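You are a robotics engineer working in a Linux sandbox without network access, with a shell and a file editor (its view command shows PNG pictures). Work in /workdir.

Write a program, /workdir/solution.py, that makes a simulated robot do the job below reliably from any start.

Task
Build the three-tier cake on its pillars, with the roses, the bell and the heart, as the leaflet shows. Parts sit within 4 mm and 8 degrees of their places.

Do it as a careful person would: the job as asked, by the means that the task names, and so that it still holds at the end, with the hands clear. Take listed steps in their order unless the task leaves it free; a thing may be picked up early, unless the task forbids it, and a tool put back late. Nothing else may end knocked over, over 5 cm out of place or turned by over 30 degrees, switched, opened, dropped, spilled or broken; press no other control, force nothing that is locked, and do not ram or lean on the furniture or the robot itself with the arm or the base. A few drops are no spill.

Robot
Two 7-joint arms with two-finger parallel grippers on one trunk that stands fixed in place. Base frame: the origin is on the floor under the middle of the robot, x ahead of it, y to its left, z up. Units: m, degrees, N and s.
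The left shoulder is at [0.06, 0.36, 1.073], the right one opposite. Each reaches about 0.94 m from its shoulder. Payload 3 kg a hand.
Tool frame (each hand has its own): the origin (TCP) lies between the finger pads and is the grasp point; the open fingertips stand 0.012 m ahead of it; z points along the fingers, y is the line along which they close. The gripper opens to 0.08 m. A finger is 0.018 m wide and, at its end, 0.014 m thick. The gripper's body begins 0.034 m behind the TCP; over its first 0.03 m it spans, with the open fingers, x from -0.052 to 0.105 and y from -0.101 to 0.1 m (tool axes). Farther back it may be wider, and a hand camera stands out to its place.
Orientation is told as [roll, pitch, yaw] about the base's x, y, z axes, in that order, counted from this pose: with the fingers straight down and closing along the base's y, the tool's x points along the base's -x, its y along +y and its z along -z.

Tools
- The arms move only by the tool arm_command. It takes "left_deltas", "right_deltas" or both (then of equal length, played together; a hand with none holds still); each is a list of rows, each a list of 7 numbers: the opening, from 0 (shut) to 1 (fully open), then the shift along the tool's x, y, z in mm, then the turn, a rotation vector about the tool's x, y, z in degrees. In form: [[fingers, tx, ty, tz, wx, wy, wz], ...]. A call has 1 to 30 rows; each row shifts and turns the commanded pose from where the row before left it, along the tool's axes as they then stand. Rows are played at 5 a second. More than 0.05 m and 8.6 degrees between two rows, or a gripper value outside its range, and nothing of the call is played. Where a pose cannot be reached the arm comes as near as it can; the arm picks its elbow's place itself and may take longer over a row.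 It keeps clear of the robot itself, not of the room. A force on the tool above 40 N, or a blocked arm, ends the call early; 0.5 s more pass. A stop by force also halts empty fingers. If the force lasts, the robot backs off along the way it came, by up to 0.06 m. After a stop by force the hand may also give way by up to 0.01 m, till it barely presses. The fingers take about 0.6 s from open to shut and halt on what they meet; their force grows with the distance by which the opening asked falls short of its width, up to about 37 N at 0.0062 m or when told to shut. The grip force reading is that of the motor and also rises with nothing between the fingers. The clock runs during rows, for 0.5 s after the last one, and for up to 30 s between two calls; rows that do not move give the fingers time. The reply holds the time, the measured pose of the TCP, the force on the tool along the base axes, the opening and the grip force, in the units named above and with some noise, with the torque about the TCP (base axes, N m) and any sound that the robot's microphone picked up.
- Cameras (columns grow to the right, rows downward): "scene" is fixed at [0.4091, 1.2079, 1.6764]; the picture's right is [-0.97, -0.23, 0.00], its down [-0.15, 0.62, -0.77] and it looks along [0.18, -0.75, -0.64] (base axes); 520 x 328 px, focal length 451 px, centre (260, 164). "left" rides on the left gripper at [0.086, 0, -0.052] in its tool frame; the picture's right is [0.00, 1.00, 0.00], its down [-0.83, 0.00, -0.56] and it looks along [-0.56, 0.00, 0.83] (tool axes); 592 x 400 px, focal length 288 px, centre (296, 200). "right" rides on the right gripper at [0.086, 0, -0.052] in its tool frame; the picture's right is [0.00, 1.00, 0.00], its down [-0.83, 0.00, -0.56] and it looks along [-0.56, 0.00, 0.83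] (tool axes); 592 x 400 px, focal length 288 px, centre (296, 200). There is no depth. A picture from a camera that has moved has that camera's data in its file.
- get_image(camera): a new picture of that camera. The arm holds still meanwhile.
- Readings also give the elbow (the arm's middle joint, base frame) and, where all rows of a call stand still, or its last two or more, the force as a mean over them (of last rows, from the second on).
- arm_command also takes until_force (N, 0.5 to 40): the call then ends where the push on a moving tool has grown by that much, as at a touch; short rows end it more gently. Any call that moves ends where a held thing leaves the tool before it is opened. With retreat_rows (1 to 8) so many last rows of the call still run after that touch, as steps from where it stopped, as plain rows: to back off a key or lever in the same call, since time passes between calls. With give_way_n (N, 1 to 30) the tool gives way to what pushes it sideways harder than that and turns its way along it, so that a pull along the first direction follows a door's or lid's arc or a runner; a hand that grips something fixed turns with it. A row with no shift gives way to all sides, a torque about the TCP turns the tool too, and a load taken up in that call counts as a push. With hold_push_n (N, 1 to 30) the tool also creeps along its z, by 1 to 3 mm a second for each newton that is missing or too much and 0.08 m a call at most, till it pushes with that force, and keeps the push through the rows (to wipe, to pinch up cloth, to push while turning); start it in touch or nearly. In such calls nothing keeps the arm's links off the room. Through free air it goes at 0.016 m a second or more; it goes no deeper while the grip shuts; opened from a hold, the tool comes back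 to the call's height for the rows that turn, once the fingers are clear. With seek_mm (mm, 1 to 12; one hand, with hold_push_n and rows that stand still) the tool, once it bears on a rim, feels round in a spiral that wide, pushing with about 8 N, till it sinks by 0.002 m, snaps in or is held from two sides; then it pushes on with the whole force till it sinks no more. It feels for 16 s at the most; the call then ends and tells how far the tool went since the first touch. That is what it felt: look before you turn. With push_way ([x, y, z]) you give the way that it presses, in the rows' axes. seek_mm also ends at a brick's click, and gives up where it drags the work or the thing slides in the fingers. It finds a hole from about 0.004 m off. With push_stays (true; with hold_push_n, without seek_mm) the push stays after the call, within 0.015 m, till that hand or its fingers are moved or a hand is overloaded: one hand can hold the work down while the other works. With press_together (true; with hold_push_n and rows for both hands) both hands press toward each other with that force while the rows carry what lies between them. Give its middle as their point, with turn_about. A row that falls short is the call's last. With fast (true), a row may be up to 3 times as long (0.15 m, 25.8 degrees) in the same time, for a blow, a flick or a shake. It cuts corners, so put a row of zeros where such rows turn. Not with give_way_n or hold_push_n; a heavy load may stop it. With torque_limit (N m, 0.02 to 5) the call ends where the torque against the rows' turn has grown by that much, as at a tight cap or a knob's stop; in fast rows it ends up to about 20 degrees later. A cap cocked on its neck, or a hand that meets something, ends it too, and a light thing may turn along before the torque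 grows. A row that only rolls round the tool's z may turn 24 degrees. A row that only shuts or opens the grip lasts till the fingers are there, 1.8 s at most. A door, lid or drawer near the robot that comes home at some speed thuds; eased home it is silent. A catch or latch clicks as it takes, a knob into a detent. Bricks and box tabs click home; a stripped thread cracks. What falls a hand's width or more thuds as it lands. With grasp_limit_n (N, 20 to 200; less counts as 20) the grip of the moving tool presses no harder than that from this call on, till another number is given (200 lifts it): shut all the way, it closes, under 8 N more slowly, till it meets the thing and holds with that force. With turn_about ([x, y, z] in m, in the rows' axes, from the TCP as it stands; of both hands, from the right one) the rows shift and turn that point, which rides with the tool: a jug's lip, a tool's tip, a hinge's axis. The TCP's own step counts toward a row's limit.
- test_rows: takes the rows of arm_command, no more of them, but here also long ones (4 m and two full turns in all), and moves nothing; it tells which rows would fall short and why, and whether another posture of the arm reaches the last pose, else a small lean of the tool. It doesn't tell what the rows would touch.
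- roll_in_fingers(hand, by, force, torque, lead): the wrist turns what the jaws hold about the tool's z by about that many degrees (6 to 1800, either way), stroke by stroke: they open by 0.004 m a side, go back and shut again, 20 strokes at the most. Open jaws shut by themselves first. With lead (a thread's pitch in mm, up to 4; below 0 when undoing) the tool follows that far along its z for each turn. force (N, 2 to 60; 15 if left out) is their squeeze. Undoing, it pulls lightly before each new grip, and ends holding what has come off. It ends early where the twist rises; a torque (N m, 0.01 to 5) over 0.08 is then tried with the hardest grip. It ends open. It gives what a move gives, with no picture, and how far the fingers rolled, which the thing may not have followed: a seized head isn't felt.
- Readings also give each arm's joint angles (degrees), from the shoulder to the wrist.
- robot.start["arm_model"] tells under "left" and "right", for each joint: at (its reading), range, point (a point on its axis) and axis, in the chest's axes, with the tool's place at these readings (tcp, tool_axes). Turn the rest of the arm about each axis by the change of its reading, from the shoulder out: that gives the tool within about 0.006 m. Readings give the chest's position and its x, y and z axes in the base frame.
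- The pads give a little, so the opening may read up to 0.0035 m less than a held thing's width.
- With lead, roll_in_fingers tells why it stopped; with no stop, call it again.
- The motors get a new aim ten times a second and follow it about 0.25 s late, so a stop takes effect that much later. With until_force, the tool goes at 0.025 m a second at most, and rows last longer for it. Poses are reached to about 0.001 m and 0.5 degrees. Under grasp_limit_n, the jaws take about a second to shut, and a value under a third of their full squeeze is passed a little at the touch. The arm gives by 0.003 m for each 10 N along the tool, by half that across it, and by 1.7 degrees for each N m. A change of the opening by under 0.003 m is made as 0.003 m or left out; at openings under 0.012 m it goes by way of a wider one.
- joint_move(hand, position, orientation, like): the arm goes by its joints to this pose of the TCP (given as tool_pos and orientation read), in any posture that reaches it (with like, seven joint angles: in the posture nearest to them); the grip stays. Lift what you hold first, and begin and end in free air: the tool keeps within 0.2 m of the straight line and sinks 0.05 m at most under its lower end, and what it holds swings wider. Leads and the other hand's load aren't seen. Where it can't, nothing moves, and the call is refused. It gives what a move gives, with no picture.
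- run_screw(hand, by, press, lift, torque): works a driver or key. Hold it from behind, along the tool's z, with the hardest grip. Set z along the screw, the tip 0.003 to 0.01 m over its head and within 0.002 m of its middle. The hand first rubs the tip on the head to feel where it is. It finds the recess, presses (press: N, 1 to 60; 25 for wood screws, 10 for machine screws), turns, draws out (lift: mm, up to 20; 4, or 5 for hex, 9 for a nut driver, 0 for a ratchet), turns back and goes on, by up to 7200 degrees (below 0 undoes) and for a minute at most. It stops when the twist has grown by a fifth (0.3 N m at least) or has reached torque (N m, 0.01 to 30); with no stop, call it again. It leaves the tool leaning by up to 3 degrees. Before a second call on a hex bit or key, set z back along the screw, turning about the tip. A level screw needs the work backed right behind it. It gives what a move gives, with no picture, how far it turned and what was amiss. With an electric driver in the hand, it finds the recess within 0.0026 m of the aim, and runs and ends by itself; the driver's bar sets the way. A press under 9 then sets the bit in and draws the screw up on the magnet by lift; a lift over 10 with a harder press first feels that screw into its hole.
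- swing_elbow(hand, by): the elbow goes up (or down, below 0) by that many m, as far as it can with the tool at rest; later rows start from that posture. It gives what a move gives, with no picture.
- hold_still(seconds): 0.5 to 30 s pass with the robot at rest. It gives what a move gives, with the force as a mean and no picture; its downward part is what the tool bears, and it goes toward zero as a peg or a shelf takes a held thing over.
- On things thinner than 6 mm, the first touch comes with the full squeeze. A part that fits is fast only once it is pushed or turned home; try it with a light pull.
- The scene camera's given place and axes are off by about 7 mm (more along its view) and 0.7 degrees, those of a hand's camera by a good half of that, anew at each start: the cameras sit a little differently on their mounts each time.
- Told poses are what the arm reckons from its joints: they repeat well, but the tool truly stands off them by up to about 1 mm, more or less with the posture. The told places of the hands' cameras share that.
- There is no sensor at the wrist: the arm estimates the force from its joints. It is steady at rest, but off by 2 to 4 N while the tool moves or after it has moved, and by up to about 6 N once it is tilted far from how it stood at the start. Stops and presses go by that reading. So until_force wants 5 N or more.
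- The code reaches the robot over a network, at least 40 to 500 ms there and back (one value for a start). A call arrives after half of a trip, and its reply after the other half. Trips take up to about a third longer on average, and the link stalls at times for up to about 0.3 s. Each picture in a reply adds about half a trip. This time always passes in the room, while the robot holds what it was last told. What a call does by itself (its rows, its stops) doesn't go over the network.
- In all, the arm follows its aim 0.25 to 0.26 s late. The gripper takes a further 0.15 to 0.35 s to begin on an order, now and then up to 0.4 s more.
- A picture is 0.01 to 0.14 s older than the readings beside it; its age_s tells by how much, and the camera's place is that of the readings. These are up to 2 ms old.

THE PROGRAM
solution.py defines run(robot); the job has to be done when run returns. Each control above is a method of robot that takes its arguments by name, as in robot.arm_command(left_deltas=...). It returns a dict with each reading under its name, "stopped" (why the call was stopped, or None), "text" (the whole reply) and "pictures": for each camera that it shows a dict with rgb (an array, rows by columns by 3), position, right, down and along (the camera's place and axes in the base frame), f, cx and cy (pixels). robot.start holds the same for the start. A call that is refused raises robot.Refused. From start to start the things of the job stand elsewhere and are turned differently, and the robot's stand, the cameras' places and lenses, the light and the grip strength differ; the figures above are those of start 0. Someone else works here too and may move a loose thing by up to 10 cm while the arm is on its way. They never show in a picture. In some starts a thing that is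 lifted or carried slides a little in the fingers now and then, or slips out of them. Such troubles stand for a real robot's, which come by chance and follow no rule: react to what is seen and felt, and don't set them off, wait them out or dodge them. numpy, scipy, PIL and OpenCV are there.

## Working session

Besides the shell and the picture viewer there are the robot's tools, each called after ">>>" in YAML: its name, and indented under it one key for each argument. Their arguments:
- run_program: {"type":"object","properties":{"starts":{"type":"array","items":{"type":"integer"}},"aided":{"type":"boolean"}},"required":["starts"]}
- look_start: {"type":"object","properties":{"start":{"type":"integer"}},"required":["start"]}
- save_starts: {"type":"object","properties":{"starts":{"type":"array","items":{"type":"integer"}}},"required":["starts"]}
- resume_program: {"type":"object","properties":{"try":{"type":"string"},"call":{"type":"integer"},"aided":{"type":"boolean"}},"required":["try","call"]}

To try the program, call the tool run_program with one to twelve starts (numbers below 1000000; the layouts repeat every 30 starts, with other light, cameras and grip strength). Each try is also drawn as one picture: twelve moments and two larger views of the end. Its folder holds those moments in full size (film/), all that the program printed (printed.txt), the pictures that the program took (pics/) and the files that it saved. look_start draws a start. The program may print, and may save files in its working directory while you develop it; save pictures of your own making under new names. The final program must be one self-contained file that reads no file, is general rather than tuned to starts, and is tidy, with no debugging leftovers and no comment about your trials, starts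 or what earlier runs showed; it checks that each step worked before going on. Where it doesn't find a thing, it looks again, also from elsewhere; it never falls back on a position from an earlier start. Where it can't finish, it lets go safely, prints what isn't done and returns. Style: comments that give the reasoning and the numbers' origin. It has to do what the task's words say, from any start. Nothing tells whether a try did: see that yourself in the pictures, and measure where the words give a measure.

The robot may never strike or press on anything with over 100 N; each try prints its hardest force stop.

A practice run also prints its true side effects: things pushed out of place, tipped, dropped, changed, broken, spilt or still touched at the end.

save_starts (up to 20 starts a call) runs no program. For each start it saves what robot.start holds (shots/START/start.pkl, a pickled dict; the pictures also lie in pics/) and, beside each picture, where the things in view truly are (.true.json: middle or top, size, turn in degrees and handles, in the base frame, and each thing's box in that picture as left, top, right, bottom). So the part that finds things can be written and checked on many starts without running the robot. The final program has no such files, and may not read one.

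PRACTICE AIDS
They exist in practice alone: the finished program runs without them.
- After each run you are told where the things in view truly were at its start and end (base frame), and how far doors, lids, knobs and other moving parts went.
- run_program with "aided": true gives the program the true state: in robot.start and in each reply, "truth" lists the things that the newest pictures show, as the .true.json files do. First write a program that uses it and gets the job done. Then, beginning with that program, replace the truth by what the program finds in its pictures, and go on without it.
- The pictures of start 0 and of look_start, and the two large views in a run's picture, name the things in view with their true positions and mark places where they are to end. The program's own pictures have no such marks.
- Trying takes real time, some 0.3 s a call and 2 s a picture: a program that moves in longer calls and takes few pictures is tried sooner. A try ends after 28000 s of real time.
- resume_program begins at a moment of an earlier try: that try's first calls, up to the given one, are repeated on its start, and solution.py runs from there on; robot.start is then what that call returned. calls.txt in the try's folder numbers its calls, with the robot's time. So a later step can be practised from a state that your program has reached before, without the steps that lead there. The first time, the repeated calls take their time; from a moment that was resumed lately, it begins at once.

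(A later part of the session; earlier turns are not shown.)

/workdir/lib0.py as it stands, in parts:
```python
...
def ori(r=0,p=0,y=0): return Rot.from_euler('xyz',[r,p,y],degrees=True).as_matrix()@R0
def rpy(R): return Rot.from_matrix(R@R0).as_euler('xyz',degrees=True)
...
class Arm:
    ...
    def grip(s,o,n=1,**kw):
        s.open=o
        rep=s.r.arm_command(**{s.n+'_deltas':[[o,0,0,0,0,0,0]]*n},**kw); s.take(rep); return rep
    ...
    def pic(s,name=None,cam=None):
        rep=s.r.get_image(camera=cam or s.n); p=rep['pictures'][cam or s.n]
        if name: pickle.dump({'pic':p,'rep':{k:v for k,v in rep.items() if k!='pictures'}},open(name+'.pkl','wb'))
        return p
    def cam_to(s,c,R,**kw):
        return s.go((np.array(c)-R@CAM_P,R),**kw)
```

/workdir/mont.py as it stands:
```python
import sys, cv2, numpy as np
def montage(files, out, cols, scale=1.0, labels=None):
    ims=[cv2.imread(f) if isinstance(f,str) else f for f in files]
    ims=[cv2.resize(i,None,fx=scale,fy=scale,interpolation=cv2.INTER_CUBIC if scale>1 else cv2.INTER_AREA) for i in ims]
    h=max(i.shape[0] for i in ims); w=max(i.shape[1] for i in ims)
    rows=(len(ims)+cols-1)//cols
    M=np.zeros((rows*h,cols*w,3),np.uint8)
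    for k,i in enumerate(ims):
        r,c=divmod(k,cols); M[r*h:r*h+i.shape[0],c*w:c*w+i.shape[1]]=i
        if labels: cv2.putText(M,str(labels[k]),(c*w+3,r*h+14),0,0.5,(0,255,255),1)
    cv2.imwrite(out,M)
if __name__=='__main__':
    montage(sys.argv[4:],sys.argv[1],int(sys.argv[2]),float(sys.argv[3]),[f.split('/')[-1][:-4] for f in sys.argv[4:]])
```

View /workdir/v/003.png

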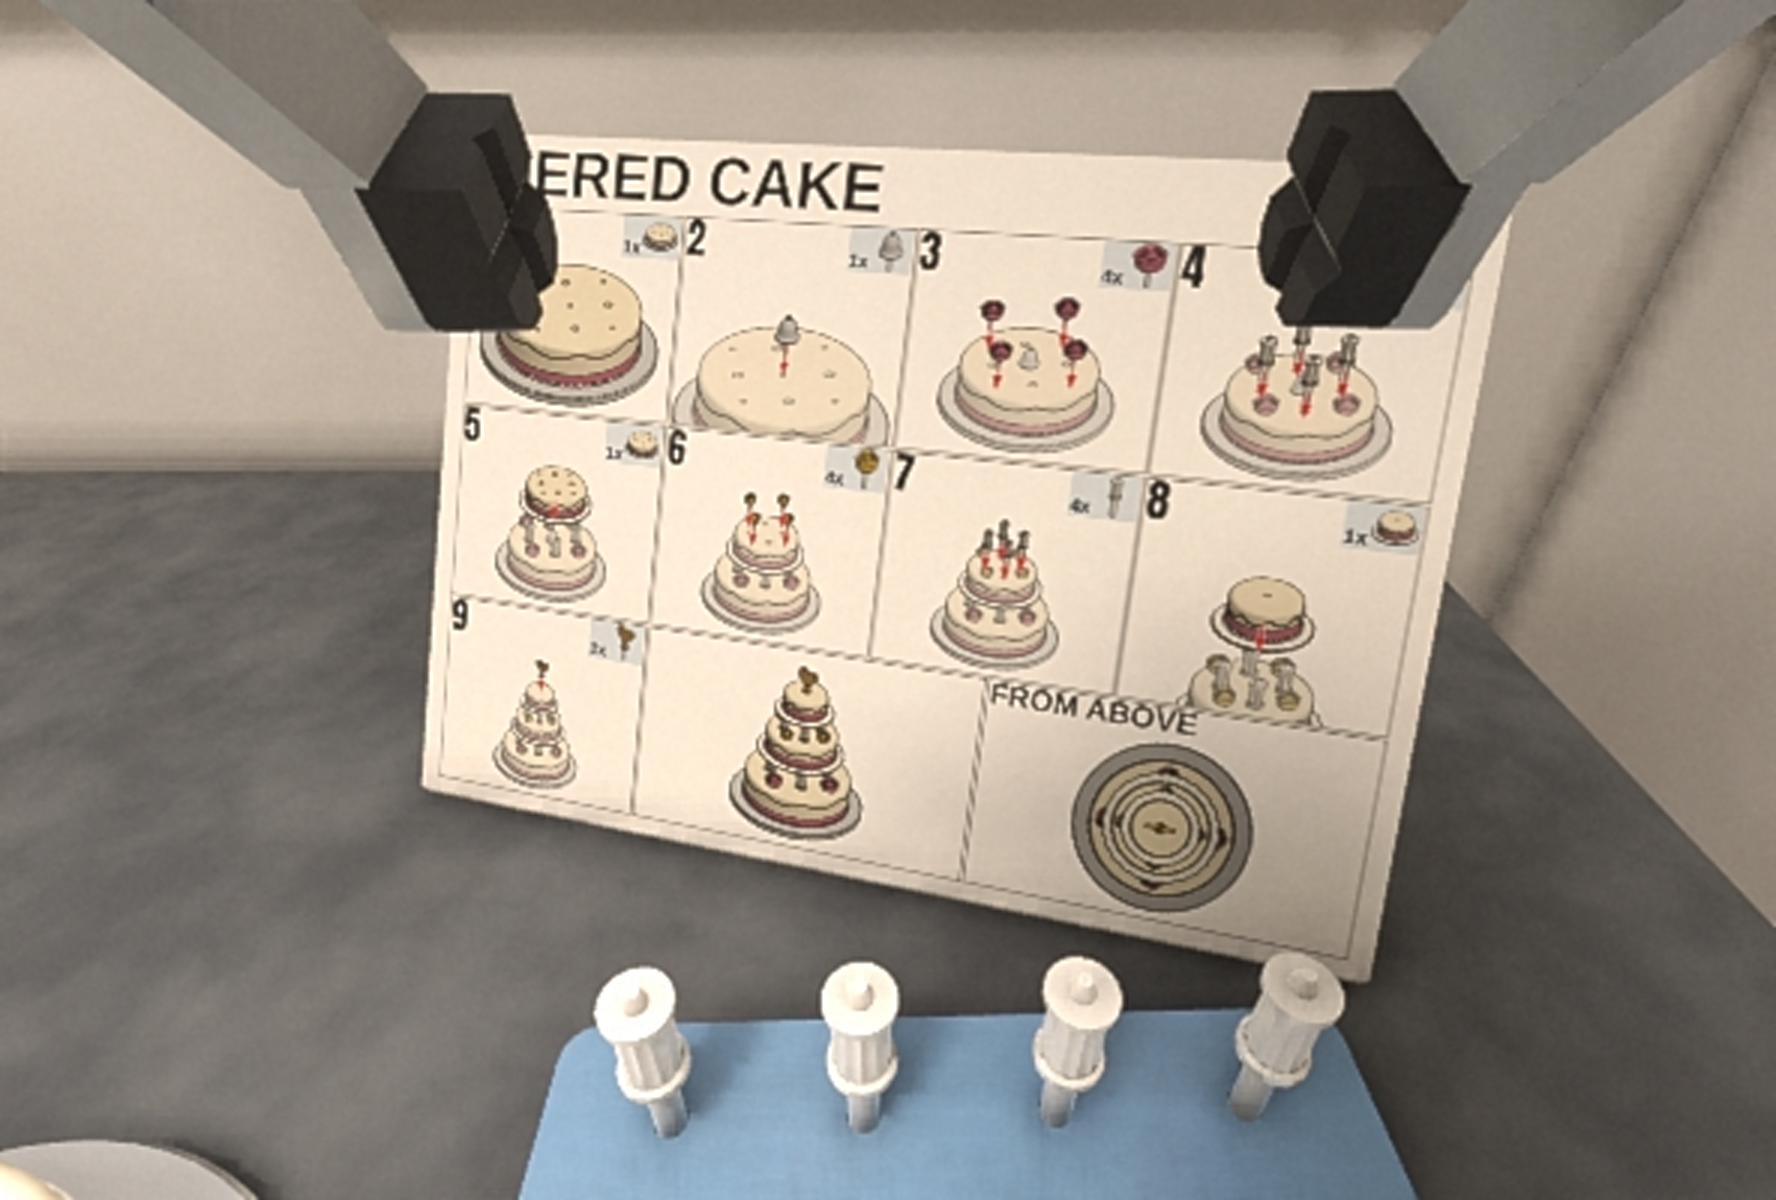

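View /workdir/v/006.png

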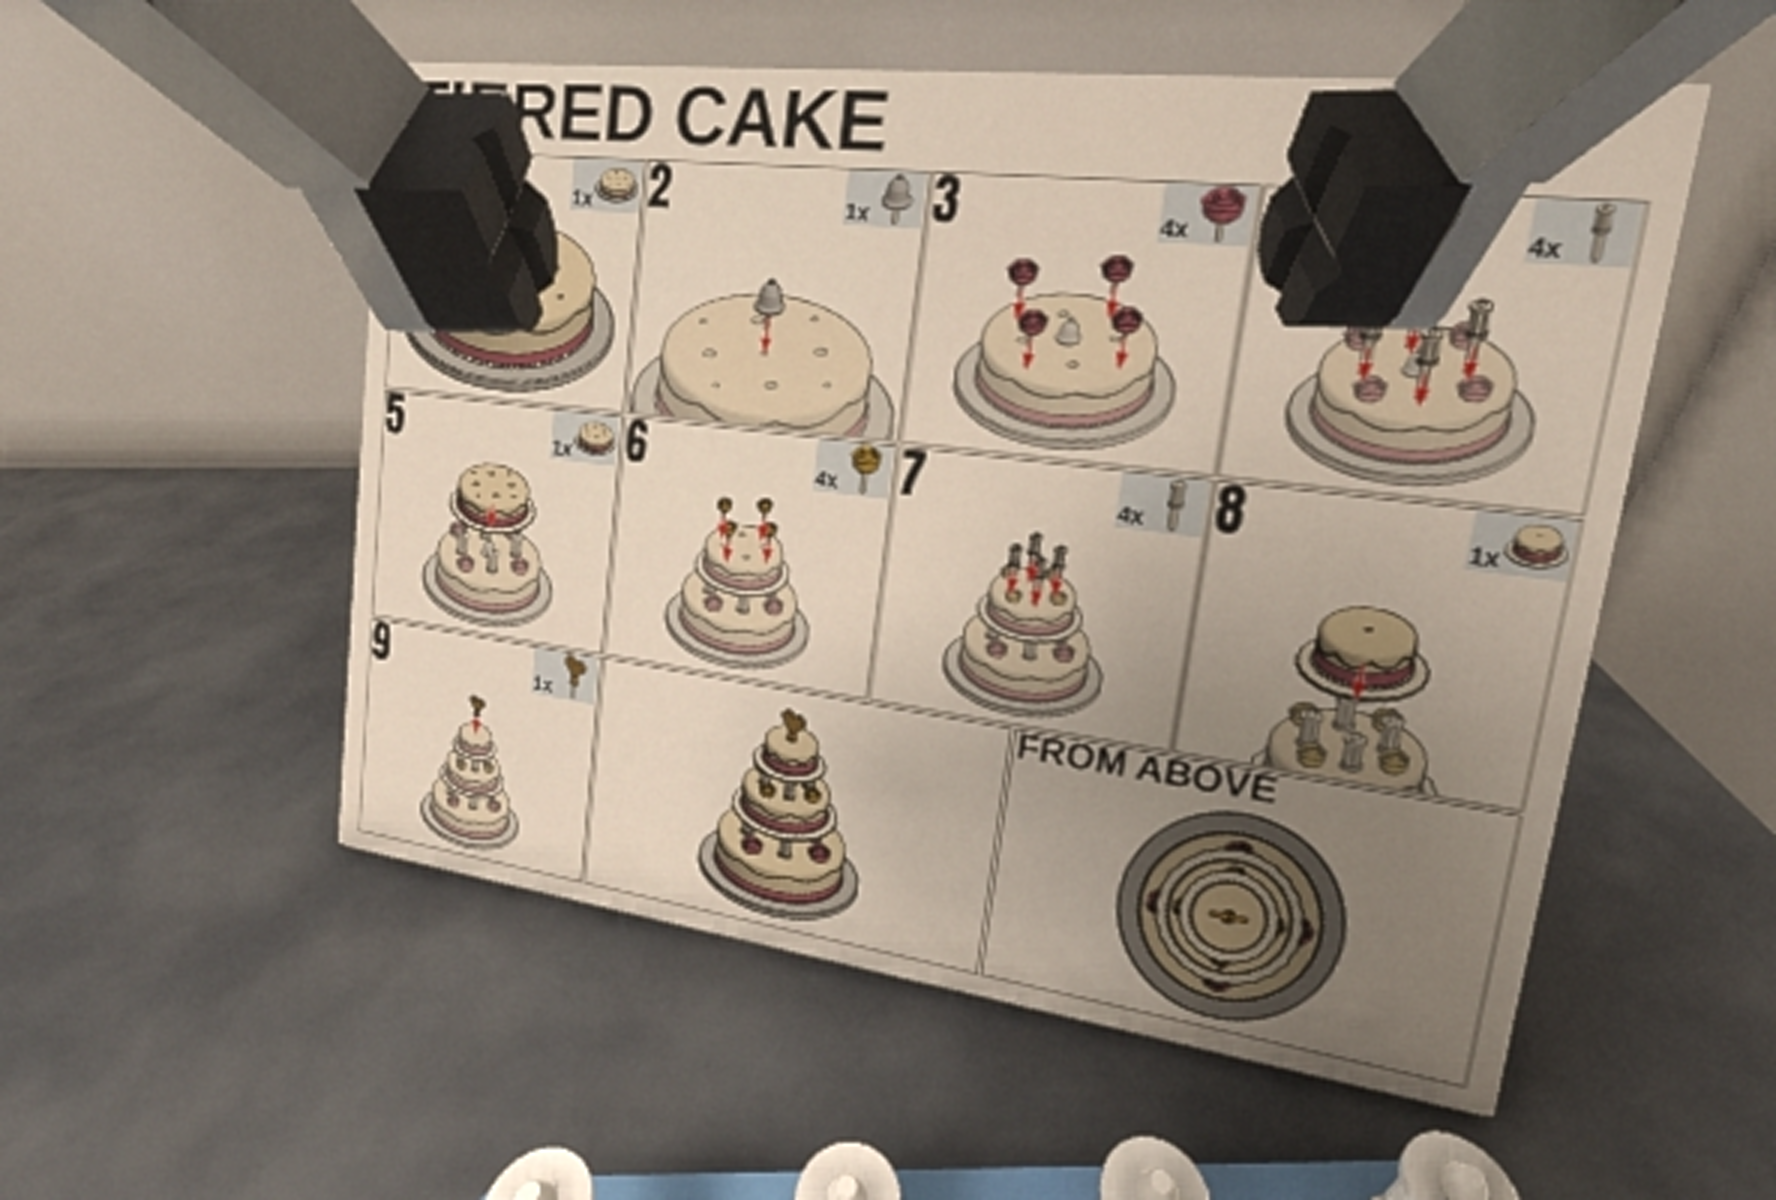

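```bash
cd /workdir; cat > main.py <<'E'
def run(robot):
    L=Arm(robot,'left'); R=Arm(robot,'right')
    def look(A,c,o,name):
        rep=A.cam_to(c,ori(*o)); p=A.pic(name); print(name,A.p,rpy(A.R).round(1),A.q,p['position'])
    look(L,[0.66,0.20,1.0],(0,20,0),'b0')
    look(L,[0.60,0.19,0.95],(0,0,0),'b1')
    look(L,[0.60,0.52,0.98],(0,15,0),'m0')
    look(L,[0.72,0.44,0.96],(0,15,0),'t0')
    look(L,[0.42,0.53,0.92],(0,-50,0),'m1')
    look(L,[0.42,0.53,0.79],(0,-58,0),'m2')
    look(L,[0.44,0.53,0.755],(0,-62,0),'m3')
    look(L,[0.44,0.42,0.755],(0,-62,0),'m4')
    look(L,[0.44,0.2,0.79],(0,-58,0),'b2')
    look(L,[0.40,0.4,1.0],(0,-30,0),'x')
    look(R,[0.42,-0.1,0.95],(0,-40,0),'r0')
    look(R,[0.47,-0.1,0.80],(0,-56,0),'r1')
    look(R,[0.50,-0.05,0.78],(0,-56,0),'r2')
    look(R,[0.52,-0.1,0.88],(0,-30,0),'r3')
    look(R,[0.62,-0.1,0.88],(0,-30,0),'r4')
    look(R,[0.62,-0.1,0.83],(0,-50,0),'r5')
    look(R,[0.62,-0.1,0.98],(0,20,0),'r6')
    R.grip(0,4); R.pic('r7'); print(R.rep['text'])
E
cat lib0.py main.py > solution.py
```

```text
(no output)
```

>>> run_program:
  starts: [0]

```text
start 0: the program ran to its end; ended at 41 s after 36 calls; force stops 0; side effects: none; picture: runs/004_start0/film.png
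truly, at the start (base frame, m): bottom cake tier middle [0.716, 0.183, 0.773], turned -87.0 degrees; middle cake tier middle [0.647, 0.536, 0.794], turned -89.0 degrees; top cake tier middle [0.783, 0.438, 0.792], turned -89.0 degrees; large sugar rose middle [0.603, -0.013, 0.766], turned -89.0 degrees; small sugar rose middle [0.66, -0.011, 0.764], turned -89.0 degrees; short pillar middle [0.776, -0.008, 0.78], turned -89.0 degrees; long pillar middle [0.836, -0.007, 0.789], turned -89.0 degrees; large sugar rose middle [0.604, -0.075, 0.766], turned -89.0 degrees; small sugar rose middle [0.661, -0.073, 0.764], turned -89.0 degrees; short pillar middle [0.777, -0.07, 0.78], turned -89.0 degrees; long pillar middle [0.837, -0.069, 0.789], turned -89.0 degrees; large sugar rose middle [0.605, -0.137, 0.766], turned -89.0 degrees; small sugar rose middle [0.662, -0.135, 0.764], turned -89.0 degrees; short pillar middle [0.778, -0.132, 0.78], turned -89.0 degrees; long pillar middle [0.838, -0.131, 0.789], turned -89.0 degrees; large sugar rose middle [0.607, -0.199, 0.766], turned -89.0 degrees
truly, at the end (base frame, m): bottom cake tier middle [0.716, 0.183, 0.773], turned -87.0 degrees; middle cake tier middle [0.647, 0.536, 0.794], turned -89.0 degrees; top cake tier middle [0.783, 0.438, 0.792], turned -89.0 degrees; large sugar rose middle [0.603, -0.013, 0.766], turned -89.0 degrees; small sugar rose middle [0.66, -0.011, 0.764], turned -89.0 degrees; short pillar middle [0.776, -0.008, 0.78], turned -89.0 degrees; long pillar middle [0.836, -0.007, 0.789], turned -89.0 degrees; large sugar rose middle [0.604, -0.075, 0.766], turned -89.0 degrees; small sugar rose middle [0.661, -0.073, 0.764], turned -89.0 degrees; short pillar middle [0.777, -0.07,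 0.78], turned -89.0 degrees; long pillar middle [0.837, -0.069, 0.789], turned -89.0 degrees; large sugar rose middle [0.605, -0.137, 0.766], turned -89.0 degrees; small sugar rose middle [0.662, -0.135, 0.764], turned -89.0 degrees; short pillar middle [0.778, -0.132, 0.78], turned -89.0 degrees; long pillar middle [0.838, -0.131, 0.789], turned -89.0 degrees; large sugar rose middle [0.607, -0.199, 0.766], turned -89.0 degrees
.7899 0.4404 0.8869] [ 0.4 15.1  0. ] [-5.1, 59.4, -1.3, 50.6, -0.9, 85.0, -5.8] [0.7197 0.4402 0.9589]
m1 [0.5147 0.5298 0.952 ] [ -0.5 -50.1   0.6] [-66.5, -6.1, 47.9, 147.6, 125.8, 21.6, -136.2] [0.4194 0.529  0.9193]
m2 [0.509  0.5291 0.8367] [  1.  -57.7  -0.9] [-66.4, 18.9, 38.4, 146.2, 149.3, 35.7, -181.3] [0.419  0.5296 0.7901]
m3 [0.527  0.5292 0.8058] [ -0.4 -62.2   0.6] [-64.2, 27.6, 34.3, 143.2, 149.9, 42.9, -187.2] [0.4399 0.529  0.7533]
m4 [0.5256 0.4407 0.8066] [ -0.6 -62.2   0.3] [-46.8, 22.9, 29.3, 149.5, 164.1, 49.0, -188.4] [0.4389 0.4412 0.754 ]
b2 [0.5256 0.4359 0.8077] [ -1.6 -62.2   0.7] [-46.7, 22.6, 29.7, 149.7, 163.9, 48.9, -187.9] [0.439  0.4366 0.7552]
x [0.5011 0.4001 0.9979] [  0.  -29.9  -0.3] [81.4, -25.1, -70.2, 139.0, 120.3, -31.2, -125.8] [0.3999 0.4004 0.9994]
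r0 [ 0.5193 -0.1     0.9664] [ -0.4 -39.9   0.2] [-22.9, 0.0, 50.0, 141.5, -83.7, 17.3, 104.7] [ 0.4198 -0.1003  0.9502]
r1 [ 0.5623 -0.0997  0.8428] [  0.5 -56.2  -0.5] [-42.8, 62.0, 70.2, 138.7, -145.3, 71.5, 118.6] [ 0.4714 -0.0988  0.7986]
r2 [ 0.5898 -0.0495  0.8214] [  0.3 -56.1  -0.3] [-33.9, 70.6, 68.1, 128.7, -146.8, 74.7, 114.9] [ 0.4986 -0.0492  0.778 ]
r3 [ 0.622  -0.1002  0.8775] [ -0.2 -29.9   0.4] [-45.2, 70.3, 79.2, 122.5, -110.2, 65.1, 85.4] [ 0.5213 -0.1009  0.8793]
r4 [ 0.7198 -0.1001  0.8775] [ -0.2 -29.7   0. ] [-36.7, 74.7, 76.4, 103.5, -107.6, 62.9, 74.6] [ 0.6198 -0.0998  0.8792]
r5 [ 0.7157 -0.1004  0.8626] [  0.6 -50.1  -0.4] [-38.0, 72.5, 70.7, 110.9, -135.9, 58.1, 96.0] [ 0.6206 -0.1003  0.8292]
r6 [ 0.6822 -0.0994  0.9025] [ 0.1 20.  -0.2] [-21.3, 79.2, 82.3, 70.2, -62.1, 99.8, 48.9] [ 0.6192 -0.0987  0.9801]
clock: 40.6
left_tool_pos: [0.5008, 0.4003, 0.9979]
left_orientation: [-0.1, -30.0, -0.2]
left_force: [-0.2, -0.8, 0.3]
left_mean force: [-0.11, -0.77, 0.25]
left_wrist_torque: [-0.01, 0.01, 0.03]
left_width: 0.0799
left_grasp_force: 0.0
left_joint angles: [81.3, -25.2, -70.1, 139.1, 120.3, -31.2, -125.8]
left_elbow: [0.1199, 0.48, 1.3709]
right_tool_pos: [0.6827, -0.0995, 0.9022]
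right_orientation: [-0.1, 19.8, -0.3]
right_force: [-2.1, 1.3, 2.1]
right_mean force: [-2.13, 1.31, 2.13]
right_wrist_torque: [-0.06, -0.23, -0.15]
right_width: 0.0
right_grasp_force: 29.2
right_joint angles: [-21.2, 79.1, 82.2, 70.2, -62.3, 99.7, 49.0]
right_elbow: [0.3812, -0.397, 1.1219]
right joints allow a turn about the tool's z of: [70.0, -260.0]
chest position: [0.0002, -0.0, 1.0729]
chest axes: [[1.0, 0.0, 0.0], [0.0, 1.0, 0.0], [0.0, 0.0, 1.0]]
```

```bash
cd /workdir; head -12 runs/004_start0/printed.txt; cat > pm.py <<'E'
import sys,pickle,cv2
from mont import montage
def load(f): return pickle.load(open(f,'rb'))['pic']
if __name__=='__main__':
    out,cols,sc,d=sys.argv[1],int(sys.argv[2]),float(sys.argv[3]),sys.argv[4]
    montage([load(f'{d}/{n}.pkl')['rgb'][::-1,::-1,::-1].copy() for n in sys.argv[5:]],out,cols,sc,sys.argv[5:])
E
python3 pm.py v/a.png 2 1.6 runs/004_start0 b0 b1 m0 t0; python3 pm.py v/b.png 2 1.6 runs/004_start0 m1 m2 m3 m4;  python3 pm.py v/c.png 2 1.6 runs/004_start0 r1 r2 r3 r4 r5 r7
```

```text
b0 [0.7224 0.2002 0.9222] [ 0.3 20.2 -0. ] [8.9, 46.5, 5.4, 68.3, 0.3, 85.1, 13.2] [0.6592 0.1996 1.    ]
b1 [0.6864 0.1907 0.8974] [-0.4 -0.3  0.1] [10.9, 29.0, 4.5, 104.8, -2.7, 45.9, 16.9] [0.5997 0.1901 0.949 ]
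m0 [0.6698 0.5191 0.9089] [-0.  14.9 -0.2] [-10.7, 32.6, -3.5, 94.2, -1.9, 67.7, -13.2] [0.599  0.5194 0.981 ]
t0 [0.7899 0.4404 0.8869] [ 0.4 15.1  0. ] [-5.1, 59.4, -1.3, 50.6, -0.9, 85.0, -5.8] [0.7197 0.4402 0.9589]
m1 [0.5147 0.5298 0.952 ] [ -0.5 -50.1   0.6] [-66.5, -6.1, 47.9, 147.6, 125.8, 21.6, -136.2] [0.4194 0.529  0.9193]
m2 [0.509  0.5291 0.8367] [  1.  -57.7  -0.9] [-66.4, 18.9, 38.4, 146.2, 149.3, 35.7, -181.3] [0.419  0.5296 0.7901]
m3 [0.527  0.5292 0.8058] [ -0.4 -62.2   0.6] [-64.2, 27.6, 34.3, 143.2, 149.9, 42.9, -187.2] [0.4399 0.529  0.7533]
m4 [0.5256 0.4407 0.8066] [ -0.6 -62.2   0.3] [-46.8, 22.9, 29.3, 149.5, 164.1, 49.0, -188.4] [0.4389 0.4412 0.754 ]
b2 [0.5256 0.4359 0.8077] [ -1.6 -62.2   0.7] [-46.7, 22.6, 29.7, 149.7, 163.9, 48.9, -187.9] [0.439  0.4366 0.7552]
x [0.5011 0.4001 0.9979] [  0.  -29.9  -0.3] [81.4, -25.1, -70.2, 139.0, 120.3, -31.2, -125.8] [0.3999 0.4004 0.9994]
r0 [ 0.5193 -0.1     0.9664] [ -0.4 -39.9   0.2] [-22.9, 0.0, 50.0, 141.5, -83.7, 17.3, 104.7] [ 0.4198 -0.1003  0.9502]
r1 [ 0.5623 -0.0997  0.8428] [  0.5 -56.2  -0.5] [-42.8, 62.0, 70.2, 138.7, -145.3, 71.5, 118.6] [ 0.4714 -0.0988  0.7986]
```

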